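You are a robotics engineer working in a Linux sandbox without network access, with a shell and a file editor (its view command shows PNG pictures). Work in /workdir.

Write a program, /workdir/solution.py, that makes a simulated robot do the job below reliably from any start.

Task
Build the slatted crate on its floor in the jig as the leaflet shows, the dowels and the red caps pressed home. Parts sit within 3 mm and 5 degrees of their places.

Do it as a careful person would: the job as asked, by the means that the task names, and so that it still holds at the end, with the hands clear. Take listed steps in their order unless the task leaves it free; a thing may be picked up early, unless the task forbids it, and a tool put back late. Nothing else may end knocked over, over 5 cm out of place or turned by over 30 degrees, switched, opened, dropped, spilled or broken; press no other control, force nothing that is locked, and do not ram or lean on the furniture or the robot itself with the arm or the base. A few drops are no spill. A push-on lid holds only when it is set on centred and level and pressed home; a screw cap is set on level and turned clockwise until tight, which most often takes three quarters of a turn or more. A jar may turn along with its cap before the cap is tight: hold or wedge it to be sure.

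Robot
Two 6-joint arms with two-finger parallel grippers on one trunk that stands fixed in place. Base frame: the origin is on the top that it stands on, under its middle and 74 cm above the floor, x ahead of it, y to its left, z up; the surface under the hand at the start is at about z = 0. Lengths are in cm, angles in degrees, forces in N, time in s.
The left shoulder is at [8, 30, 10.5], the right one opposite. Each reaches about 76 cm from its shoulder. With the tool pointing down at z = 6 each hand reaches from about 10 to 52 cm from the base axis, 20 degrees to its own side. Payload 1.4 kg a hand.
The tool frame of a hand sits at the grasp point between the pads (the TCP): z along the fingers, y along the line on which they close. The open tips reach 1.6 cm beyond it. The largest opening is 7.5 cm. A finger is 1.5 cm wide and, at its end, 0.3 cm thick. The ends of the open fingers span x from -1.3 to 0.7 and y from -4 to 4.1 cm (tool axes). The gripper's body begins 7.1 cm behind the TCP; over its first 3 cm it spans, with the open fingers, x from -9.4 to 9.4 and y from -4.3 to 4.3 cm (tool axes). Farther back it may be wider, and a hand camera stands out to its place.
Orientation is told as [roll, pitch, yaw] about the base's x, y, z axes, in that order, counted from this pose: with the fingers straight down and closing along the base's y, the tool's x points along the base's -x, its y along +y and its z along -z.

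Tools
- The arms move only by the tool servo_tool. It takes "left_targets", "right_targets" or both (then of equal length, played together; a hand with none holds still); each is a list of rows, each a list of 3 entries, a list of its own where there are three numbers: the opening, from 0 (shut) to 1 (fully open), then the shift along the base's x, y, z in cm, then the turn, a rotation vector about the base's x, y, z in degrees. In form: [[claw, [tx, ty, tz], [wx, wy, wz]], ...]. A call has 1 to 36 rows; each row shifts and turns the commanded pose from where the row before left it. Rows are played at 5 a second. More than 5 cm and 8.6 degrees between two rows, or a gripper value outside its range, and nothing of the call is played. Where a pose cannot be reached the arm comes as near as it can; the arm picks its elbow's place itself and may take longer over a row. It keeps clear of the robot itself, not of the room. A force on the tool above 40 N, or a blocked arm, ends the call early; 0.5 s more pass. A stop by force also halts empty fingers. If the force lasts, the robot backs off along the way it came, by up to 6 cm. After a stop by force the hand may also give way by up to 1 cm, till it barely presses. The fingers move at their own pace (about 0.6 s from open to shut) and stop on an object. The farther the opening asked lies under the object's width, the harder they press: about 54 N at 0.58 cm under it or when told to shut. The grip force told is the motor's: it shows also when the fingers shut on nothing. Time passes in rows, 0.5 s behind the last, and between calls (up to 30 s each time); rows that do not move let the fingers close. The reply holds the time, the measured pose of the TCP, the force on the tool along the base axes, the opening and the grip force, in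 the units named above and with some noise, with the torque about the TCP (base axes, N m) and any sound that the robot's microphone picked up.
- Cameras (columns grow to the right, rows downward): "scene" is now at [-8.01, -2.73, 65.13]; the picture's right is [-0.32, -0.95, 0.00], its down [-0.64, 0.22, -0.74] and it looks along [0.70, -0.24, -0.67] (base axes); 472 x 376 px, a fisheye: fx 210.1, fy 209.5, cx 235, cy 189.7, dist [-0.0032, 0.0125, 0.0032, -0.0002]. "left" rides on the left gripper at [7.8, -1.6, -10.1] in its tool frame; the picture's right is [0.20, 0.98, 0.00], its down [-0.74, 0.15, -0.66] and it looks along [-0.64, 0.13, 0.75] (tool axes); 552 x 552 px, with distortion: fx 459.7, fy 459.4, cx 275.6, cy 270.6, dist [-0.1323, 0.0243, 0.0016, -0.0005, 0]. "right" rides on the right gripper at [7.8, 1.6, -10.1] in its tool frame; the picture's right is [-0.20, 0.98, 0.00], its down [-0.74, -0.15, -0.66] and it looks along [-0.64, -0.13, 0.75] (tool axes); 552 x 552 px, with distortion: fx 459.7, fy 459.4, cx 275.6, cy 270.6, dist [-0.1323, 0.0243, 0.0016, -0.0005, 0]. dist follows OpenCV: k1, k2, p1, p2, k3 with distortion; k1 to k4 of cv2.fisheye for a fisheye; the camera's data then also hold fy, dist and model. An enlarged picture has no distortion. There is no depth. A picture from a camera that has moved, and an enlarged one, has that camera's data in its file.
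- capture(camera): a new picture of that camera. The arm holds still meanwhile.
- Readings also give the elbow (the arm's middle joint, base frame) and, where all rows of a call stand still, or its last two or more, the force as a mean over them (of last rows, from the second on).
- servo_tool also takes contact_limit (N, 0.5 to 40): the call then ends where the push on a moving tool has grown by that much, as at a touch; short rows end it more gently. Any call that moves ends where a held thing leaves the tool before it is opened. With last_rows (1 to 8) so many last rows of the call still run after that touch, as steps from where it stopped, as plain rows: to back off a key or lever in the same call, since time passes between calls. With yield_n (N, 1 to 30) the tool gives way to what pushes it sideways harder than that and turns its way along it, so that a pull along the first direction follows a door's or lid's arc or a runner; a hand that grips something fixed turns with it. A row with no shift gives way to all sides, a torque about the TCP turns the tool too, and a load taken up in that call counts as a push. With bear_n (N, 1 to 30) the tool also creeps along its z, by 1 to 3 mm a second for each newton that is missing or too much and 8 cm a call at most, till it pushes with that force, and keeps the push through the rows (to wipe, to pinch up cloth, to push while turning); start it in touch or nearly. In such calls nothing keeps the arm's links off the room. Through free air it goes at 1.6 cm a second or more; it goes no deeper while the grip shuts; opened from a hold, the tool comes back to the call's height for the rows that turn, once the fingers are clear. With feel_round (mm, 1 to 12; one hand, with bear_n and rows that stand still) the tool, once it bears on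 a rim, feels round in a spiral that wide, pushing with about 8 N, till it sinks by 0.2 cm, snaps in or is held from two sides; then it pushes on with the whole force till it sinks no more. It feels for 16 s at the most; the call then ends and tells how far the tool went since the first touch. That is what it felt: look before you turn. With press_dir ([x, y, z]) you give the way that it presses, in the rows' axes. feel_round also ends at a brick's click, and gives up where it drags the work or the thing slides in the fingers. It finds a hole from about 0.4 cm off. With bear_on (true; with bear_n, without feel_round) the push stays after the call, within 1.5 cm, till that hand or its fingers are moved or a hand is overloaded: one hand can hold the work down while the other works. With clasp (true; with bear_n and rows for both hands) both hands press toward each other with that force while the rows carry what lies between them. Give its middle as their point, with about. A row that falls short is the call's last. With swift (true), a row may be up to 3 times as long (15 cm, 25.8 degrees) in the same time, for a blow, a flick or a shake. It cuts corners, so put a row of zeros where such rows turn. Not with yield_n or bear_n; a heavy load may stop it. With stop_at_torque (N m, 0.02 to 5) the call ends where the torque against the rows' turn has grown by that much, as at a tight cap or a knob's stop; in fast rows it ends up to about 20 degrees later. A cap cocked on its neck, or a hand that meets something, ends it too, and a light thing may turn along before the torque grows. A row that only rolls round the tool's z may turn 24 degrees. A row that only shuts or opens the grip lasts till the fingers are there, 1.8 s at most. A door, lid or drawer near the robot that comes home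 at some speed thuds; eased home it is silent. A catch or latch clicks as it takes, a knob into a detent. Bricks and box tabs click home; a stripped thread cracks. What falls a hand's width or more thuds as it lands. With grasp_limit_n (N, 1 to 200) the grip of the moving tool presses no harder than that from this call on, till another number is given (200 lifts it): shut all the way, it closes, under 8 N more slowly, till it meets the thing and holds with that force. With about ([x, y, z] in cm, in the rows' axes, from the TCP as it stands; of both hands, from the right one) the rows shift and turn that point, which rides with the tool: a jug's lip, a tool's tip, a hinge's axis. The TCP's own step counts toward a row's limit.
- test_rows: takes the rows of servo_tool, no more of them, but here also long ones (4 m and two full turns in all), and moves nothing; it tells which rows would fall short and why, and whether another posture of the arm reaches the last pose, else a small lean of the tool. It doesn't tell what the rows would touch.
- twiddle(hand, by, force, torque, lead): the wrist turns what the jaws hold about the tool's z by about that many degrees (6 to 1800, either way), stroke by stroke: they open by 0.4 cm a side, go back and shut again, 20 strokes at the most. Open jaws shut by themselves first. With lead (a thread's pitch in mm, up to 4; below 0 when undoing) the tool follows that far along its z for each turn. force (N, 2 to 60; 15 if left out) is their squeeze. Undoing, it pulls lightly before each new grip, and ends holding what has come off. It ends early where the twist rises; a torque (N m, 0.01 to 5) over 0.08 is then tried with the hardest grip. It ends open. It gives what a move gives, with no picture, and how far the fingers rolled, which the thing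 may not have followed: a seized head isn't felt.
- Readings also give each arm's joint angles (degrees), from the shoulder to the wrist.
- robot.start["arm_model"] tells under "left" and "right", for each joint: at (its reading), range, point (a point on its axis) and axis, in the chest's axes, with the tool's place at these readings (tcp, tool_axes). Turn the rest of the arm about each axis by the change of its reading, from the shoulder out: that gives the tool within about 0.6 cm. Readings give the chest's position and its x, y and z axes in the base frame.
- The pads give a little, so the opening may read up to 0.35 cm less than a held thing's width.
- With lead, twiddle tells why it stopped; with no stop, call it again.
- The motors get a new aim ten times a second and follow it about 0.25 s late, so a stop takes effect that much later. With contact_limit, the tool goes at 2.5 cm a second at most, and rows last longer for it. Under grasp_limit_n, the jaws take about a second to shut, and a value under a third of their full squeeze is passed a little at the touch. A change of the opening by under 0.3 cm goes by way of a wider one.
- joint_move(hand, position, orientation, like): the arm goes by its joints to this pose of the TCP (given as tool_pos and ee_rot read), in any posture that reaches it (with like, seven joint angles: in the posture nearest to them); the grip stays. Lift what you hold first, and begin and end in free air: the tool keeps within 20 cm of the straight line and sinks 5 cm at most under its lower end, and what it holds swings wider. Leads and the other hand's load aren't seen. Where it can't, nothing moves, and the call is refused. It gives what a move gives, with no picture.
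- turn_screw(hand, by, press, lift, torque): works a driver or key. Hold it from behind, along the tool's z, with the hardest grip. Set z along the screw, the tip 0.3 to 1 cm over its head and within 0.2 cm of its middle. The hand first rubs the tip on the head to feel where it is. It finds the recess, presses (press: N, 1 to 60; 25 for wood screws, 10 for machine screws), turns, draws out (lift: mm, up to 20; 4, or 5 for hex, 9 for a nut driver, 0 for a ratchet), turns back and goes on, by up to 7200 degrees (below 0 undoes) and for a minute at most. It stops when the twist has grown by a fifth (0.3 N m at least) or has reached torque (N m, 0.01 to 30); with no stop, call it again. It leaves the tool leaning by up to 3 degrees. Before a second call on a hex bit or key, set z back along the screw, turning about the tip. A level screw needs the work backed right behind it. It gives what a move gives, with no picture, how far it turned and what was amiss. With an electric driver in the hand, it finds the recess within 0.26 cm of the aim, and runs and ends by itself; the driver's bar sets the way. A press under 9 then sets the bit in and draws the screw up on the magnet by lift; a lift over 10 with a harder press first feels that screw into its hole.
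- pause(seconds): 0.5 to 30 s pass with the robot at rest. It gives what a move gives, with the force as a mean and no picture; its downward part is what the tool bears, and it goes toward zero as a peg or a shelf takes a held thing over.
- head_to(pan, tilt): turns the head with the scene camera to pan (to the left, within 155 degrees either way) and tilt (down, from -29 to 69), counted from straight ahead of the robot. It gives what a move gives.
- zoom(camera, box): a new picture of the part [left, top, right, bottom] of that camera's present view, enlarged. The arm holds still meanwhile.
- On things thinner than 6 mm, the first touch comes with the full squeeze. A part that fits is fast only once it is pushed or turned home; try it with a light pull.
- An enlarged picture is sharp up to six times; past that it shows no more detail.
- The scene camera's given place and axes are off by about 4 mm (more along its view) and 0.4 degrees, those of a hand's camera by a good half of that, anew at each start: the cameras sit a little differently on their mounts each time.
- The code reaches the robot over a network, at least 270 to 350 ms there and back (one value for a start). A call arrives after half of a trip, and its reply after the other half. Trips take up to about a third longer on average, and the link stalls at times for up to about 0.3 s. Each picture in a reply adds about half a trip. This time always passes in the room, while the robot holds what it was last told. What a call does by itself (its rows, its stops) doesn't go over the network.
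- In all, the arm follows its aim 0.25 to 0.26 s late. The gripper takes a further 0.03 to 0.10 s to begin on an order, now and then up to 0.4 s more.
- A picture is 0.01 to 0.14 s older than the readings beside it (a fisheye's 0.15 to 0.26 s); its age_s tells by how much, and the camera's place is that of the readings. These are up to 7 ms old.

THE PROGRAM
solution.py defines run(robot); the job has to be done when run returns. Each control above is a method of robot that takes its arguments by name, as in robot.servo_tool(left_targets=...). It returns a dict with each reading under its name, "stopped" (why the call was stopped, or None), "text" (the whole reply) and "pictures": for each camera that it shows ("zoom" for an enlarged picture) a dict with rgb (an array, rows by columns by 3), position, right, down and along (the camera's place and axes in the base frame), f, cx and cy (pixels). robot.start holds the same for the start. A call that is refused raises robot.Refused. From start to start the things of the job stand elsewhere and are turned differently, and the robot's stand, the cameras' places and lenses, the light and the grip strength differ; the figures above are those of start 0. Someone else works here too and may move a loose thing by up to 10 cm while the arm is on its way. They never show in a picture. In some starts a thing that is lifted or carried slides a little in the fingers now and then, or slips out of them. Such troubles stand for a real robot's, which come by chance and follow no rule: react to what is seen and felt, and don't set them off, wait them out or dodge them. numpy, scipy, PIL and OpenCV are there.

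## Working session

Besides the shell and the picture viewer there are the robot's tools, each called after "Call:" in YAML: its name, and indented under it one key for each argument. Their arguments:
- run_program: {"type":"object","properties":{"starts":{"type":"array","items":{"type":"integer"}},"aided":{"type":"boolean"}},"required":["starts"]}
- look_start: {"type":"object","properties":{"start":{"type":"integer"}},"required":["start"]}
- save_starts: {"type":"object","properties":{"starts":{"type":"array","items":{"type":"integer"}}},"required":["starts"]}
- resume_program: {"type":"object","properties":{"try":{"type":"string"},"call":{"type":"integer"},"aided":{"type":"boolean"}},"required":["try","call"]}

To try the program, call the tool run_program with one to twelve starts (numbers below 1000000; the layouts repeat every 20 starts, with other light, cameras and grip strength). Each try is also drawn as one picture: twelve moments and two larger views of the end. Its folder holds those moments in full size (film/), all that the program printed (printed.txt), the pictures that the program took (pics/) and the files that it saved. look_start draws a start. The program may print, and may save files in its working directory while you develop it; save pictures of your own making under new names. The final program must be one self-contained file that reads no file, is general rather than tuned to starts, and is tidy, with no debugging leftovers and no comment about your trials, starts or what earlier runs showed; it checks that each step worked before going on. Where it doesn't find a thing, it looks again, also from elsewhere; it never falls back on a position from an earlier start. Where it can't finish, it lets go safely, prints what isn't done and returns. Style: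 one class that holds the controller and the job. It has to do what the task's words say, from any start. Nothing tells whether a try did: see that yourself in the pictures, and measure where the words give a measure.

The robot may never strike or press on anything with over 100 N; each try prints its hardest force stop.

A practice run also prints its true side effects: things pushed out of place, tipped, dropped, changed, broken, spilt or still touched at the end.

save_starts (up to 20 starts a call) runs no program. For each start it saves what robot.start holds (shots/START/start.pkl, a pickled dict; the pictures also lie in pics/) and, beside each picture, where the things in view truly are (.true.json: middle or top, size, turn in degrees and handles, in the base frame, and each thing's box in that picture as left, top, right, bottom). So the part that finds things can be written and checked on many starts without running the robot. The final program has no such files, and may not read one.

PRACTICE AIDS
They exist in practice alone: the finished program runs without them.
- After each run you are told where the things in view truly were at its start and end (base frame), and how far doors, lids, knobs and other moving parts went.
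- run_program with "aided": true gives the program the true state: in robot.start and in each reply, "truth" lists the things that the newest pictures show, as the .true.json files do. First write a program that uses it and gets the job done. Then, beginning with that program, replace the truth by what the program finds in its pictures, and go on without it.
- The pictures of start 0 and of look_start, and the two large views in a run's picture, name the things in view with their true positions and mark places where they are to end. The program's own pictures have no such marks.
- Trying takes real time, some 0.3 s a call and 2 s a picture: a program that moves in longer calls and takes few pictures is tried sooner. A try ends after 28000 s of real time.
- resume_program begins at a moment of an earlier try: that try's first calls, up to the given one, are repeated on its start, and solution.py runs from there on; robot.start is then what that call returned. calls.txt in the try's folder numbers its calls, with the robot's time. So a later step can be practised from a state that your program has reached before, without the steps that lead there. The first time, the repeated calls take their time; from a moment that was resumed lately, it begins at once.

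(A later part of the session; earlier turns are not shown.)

Call:
resume_program:
  try: "027_start501"
  call: 911
  aided: true

```text
start 501: the program ran to its end; ended at 1751 s after 72 calls; force stops 0; side effects: none; picture: runs/029_start501/film.png
truly, at the start (base frame, cm): long drilled slat middle [13.0, 50.6, 0.8], turned -134.0 degrees; long drilled slat middle [38.3, 40.0, 0.8], turned -91.0 degrees; short drilled slat middle [9.2, -6.5, 0.8], turned 85.0 degrees; short drilled slat middle [55.6, 1.6, 0.8], turned 92.0 degrees; green slat middle [28.4, 40.1, 0.8], turned -86.0 degrees; green slat middle [45.2, 42.0, 0.8], turned -88.0 degrees; short drilled slat middle [48.8, -7.5, 0.8], turned 74.0 degrees; short drilled slat middle [24.3, -16.8, 0.8], turned -130.0 degrees; long drilled slat middle [50.4, 41.9, 0.8], turned -90.0 degrees; long drilled slat middle [33.3, 40.0, 0.8], turned -90.0 degrees; crate handle middle [38.8, -16.1, 2.3], turned 70.0 degrees; crate handle middle [58.6, -31.1, 2.3], turned 14.0 degrees; corner dowel middle [23.8, -31.0, 6.8], turned -90.0 degrees; corner dowel middle [28.8, -30.9, 6.8], turned -91.0 degrees; corner dowel middle [33.8, -31.0, 6.8], turned -81.0 degrees; corner dowel middle [38.8, -31.0, 6.8], turned -90.0 degrees
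truly, at the end (base frame, cm): long drilled slat middle [29.2, 9.9, 10.0], turned 90.0 degrees; long drilled slat middle [29.3, 10.0, 3.6], turned 90.0 degrees; short drilled slat middle [35.2, 19.9, 5.2], turned 180.0 degrees; short drilled slat middle [35.2, 19.9, 8.4], turned -180.0 degrees; green slat middle [41.2, 9.9, 6.8], turned 90.0 degrees; green slat middle [29.2, 9.9, 6.8], turned 90.0 degrees; short drilled slat middle [35.3, -0.1, 8.4], turned 0.0 degrees; short drilled slat middle [35.2, -0.1, 5.2], turned 180.0 degrees; long drilled slat middle [41.3, 9.9, 10.0], turned 90.0 degrees; long drilled slat middle [41.2, 9.9, 3.6], turned 90.0 degrees; crate handle middle [38.8, -16.1, 2.3], turned 70.0 degrees; crate handle middle [58.6, -31.1, 2.3], turned 14.0 degrees; corner dowel middle [41.2, 19.9, 8.6], turned -33.0 degrees; corner dowel middle [29.2, 19.9, 7.4], turned -31.0 degrees; corner dowel middle [29.2, -0.1, 7.4], turned -37.0 degrees; corner dowel middle [41.3, -0.1, 7.4], turned -45.0 degrees
A long slat slipped from the left hand.
FAIL KeyboardInterrupt() calls 72 pics 30 real 168 cpu 7 left 6
```

```bash
cd /workdir; grep -v "would fall\|in reach" runs/029_start501/log.txt | sed 's/np.float64//g' | grep -v "  v " | cut -c1-170 | head -40; echo; grep -o "^[0-9]* .*d1[0-9]\[[-0-9]*,[-0-9]*,-\(1[0-9]\|[5-9]\)\]" runs/027_start501/log.txt | cut -c1-200 | head -5; grep "fit \[\|SETBACK" runs/027_start501/log.txt | sed 's/np.float64//g'| cut -c1-150
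```

```text
0 fit [('long', [2, 3], 6.4)] === t 1607.2 real 0
0 pick left long [24.2 62.8  1.2] cost 3.3 gap 4.4 at [-0.1  0.8  0. ] pitch/roll [ 3.1 -0.5] q [-56.  29.  92.  57.  89. -59.]
8 set_down left
16 pick left long [29.4 54.6  0.8] cost 0.9 gap 4.4 at [-0.3  0.   1.3] pitch/roll [15. -0.] q [-46.  15. 112.  39.  91.  -0.]
23 SETBACK the long slat slipped out of the fingers @ fit deliver fetch pick check_load
26 fit [('long', [2, 3], 6.4)] === t 1663.0 real 58
27 locate long [29.5 54.6  7.2]
32   located long 59.40999405852462 [27.9 55.9  0.8] [0.8 0.6 0. ] [-0.  0.  1.] 0.5779456684183278
32 pick left long [27.9 55.9  0.8] cost 0.9 gap 4.4 at [-0.2  0.   1.2] pitch/roll [10.1 -0. ] q [-49.  19. 106.  46.  89. -11.]
47 insert left
48   settled [ 0.  -0.3  0.7]
51   line_up [0.3 0.4 0.8] [-0.1 -0.3  0.1]
53   feed [ 0.6 -0.6  0.2] [-0.2, 0.0, 1.5]
54   entered 2 [ 0.5  0.1 -4.5]
54 insert left
57   settled [-0.  -0.3 -0. ]
60   line_up [-0.5 -0.1  0. ] [ 0.1 -0.1  0.1]
61   feed [-0.3 -0.1  0.8] [-1.2, -0.7, 1.2]
64   entered 3 [-0.4 -0.1 -3.8]
64   entered 2 [-0.5  0.2 -9.4]
66   let down 0.4 [-0.  -0.2  0.6] [3.8, -2.6, 1.7]
72   home [(0.75), (0.76), (0.72)] [-0.8 -0.2 -0.3] [-0.7 -0.2 -0.1]
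72 Traceback (most recent call last):
  File "solution.py", line 2855, in run
    import base64,zlib; d.restore(zlib.decompress(base64.b64decode(RESUME))); d.survey=lambda:None; d.build()
                                                                                                    ~~~~~~~^^
  File "solution.py", line 2756, in build
    self.assemble()
    ~~~~~~~~~~~~~^^
  File "solution.py", line 2742, in assemble
    self.persist(self.fit, self.todo[0])
    ~~~~~~~~~~~~^^^^^^^^^^^^^^^^^^^^^^^^
  File "solution.py", line 2723, in persist
    return step(*arguments)
  File "solution.py", line 2839, in g
    if name!='rake' and 20-len(self.todo)>=STOP_AFTER: raise KeyboardInterrupt
                                                       ^^^^^^^^^^^^^^^^^^^^^^^
KeyboardInterrupt


247     v 247 s f0:74 h1:85 s3:79 s4:81 | d15[-1,0,-10]
248     v 248 l  | d15[-1,0,-10]
249     v 249 r f0:55 g9:67 l10:80 l11:73 l12:78 l14:56 g19:77 | d15[0,0,-10]
260     v 260 r h1:64 h2:67 s3:71 d17:35X60 d18:70 | d15[0,0,-12]
262     v 262 r  | d15[0,0,-12]
203 fit [('dowel', [0], -1.6)] === t 462.0 real 537
249 fit [('dowel', [2], -1.6)] === t 530.4 real 644
327 fit [('dowel', [1], -1.6)] === t 646.0 real 768
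366 fit [('dowel', [3], -1.6)] === t 702.7 real 850
407 fit [('long', [0, 1], 0.0)] === t 761.2 real 940
414 SETBACK the left arm stopped (stopped in row 11 (left hand): the held thing left the tool; the commanded pose is now the measured one) @ fit deliv
417 fit [('long', [0, 1], 0.0)] === t 784.4 real 964
465 fit [('long', [2, 3], 0.0)] === t 885.4 real 1089
517 fit [('short', [0, 2], 1.6)] === t 970.8 real 1212
577 fit [('short', [1, 3], 1.6)] === t 1054.2 real 1331
631 fit [('green', [0, 1], 3.2)] === t 1130.0 real 1440
704 fit [('green', [2, 3], 3.2)] === t 1253.2 real 1676
747 fit [('short', [0, 2], 4.8)] === t 1335.5 real 1805
823 fit [('short', [1, 3], 4.8)] === t 1450.9 real 2205
866 fit [('long', [0, 1], 6.4)] === t 1524.5 real 2351
911 fit [('long', [2, 3], 6.4)] === t 1607.2 real 2556
964 SETBACK there is no clear path for the left arm @ fit regrip pick travel
966 fit [('long', [2, 3], 6.4)] === t 1719.7 real 2840
979 SETBACK the left arm stopped (stopped in row 8 (left hand): the force on the tool passed its limit at 42 N (the readings are from after the stop);
982 fit [('long', [2, 3], 6.4)] === t 1751.1 real 2982
984 fit [('handle', [0, 2], 8.0)] === t 1751.1 real 2985
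1034 fit [('handle', [1, 3], 8.0)] === t 1830.2 real 3305
1117 SETBACK the handle won't line up @ fit deliver thread insert line_up
1118 fit [('handle', [1, 3], 8.0)] === t 1993.1 real 4755
1232 fit [('cap', [0], 9.6)] === t 2127.8 real 5449
1280 fit [('cap', [1], 9.6)] === t 2195.4 real 5667
1339 fit [('cap', [2], 9.6)] === t 2285.4 real 5882
1381 fit [('cap', [3], 9.6)] === t 2340.0 real 6002
1381 SETBACK no cap was within reach @ fit deliver fetch
1381 fit [('cap', [3], 9.6)] === t 2340.0 real 6003
1381 SETBACK no cap was within reach @ fit deliver fetch
1381 fit [('cap', [3], 9.6)] === t 2340.0 real 6004
1381 SETBACK no cap was within reach @ fit deliver fetch
1381 fit [('cap', [3], 9.6)] === t 2340.0 real 6006
1381 SETBACK no cap was within reach @ fit deliver fetch
1381 fit [('cap', [3], 9.6)] === t 2340.0 real 6007
1381 SETBACK no cap was within reach @ fit deliver fetch
1381 fit [('cap', [3], 9.6)] === t 2340.0 real 6008
1381 SETBACK no cap was within reach @ fit deliver fetch
1381 fit [('cap', [3], 9.6)] === t 2340.0 real 6009
1381 SETBACK no cap was within reach @ fit deliver fetch
1381 fit [('cap', [3], 9.6)] === t 2340.0 real 6010
1381 SETBACK no cap was within reach @ fit deliver fetch
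```

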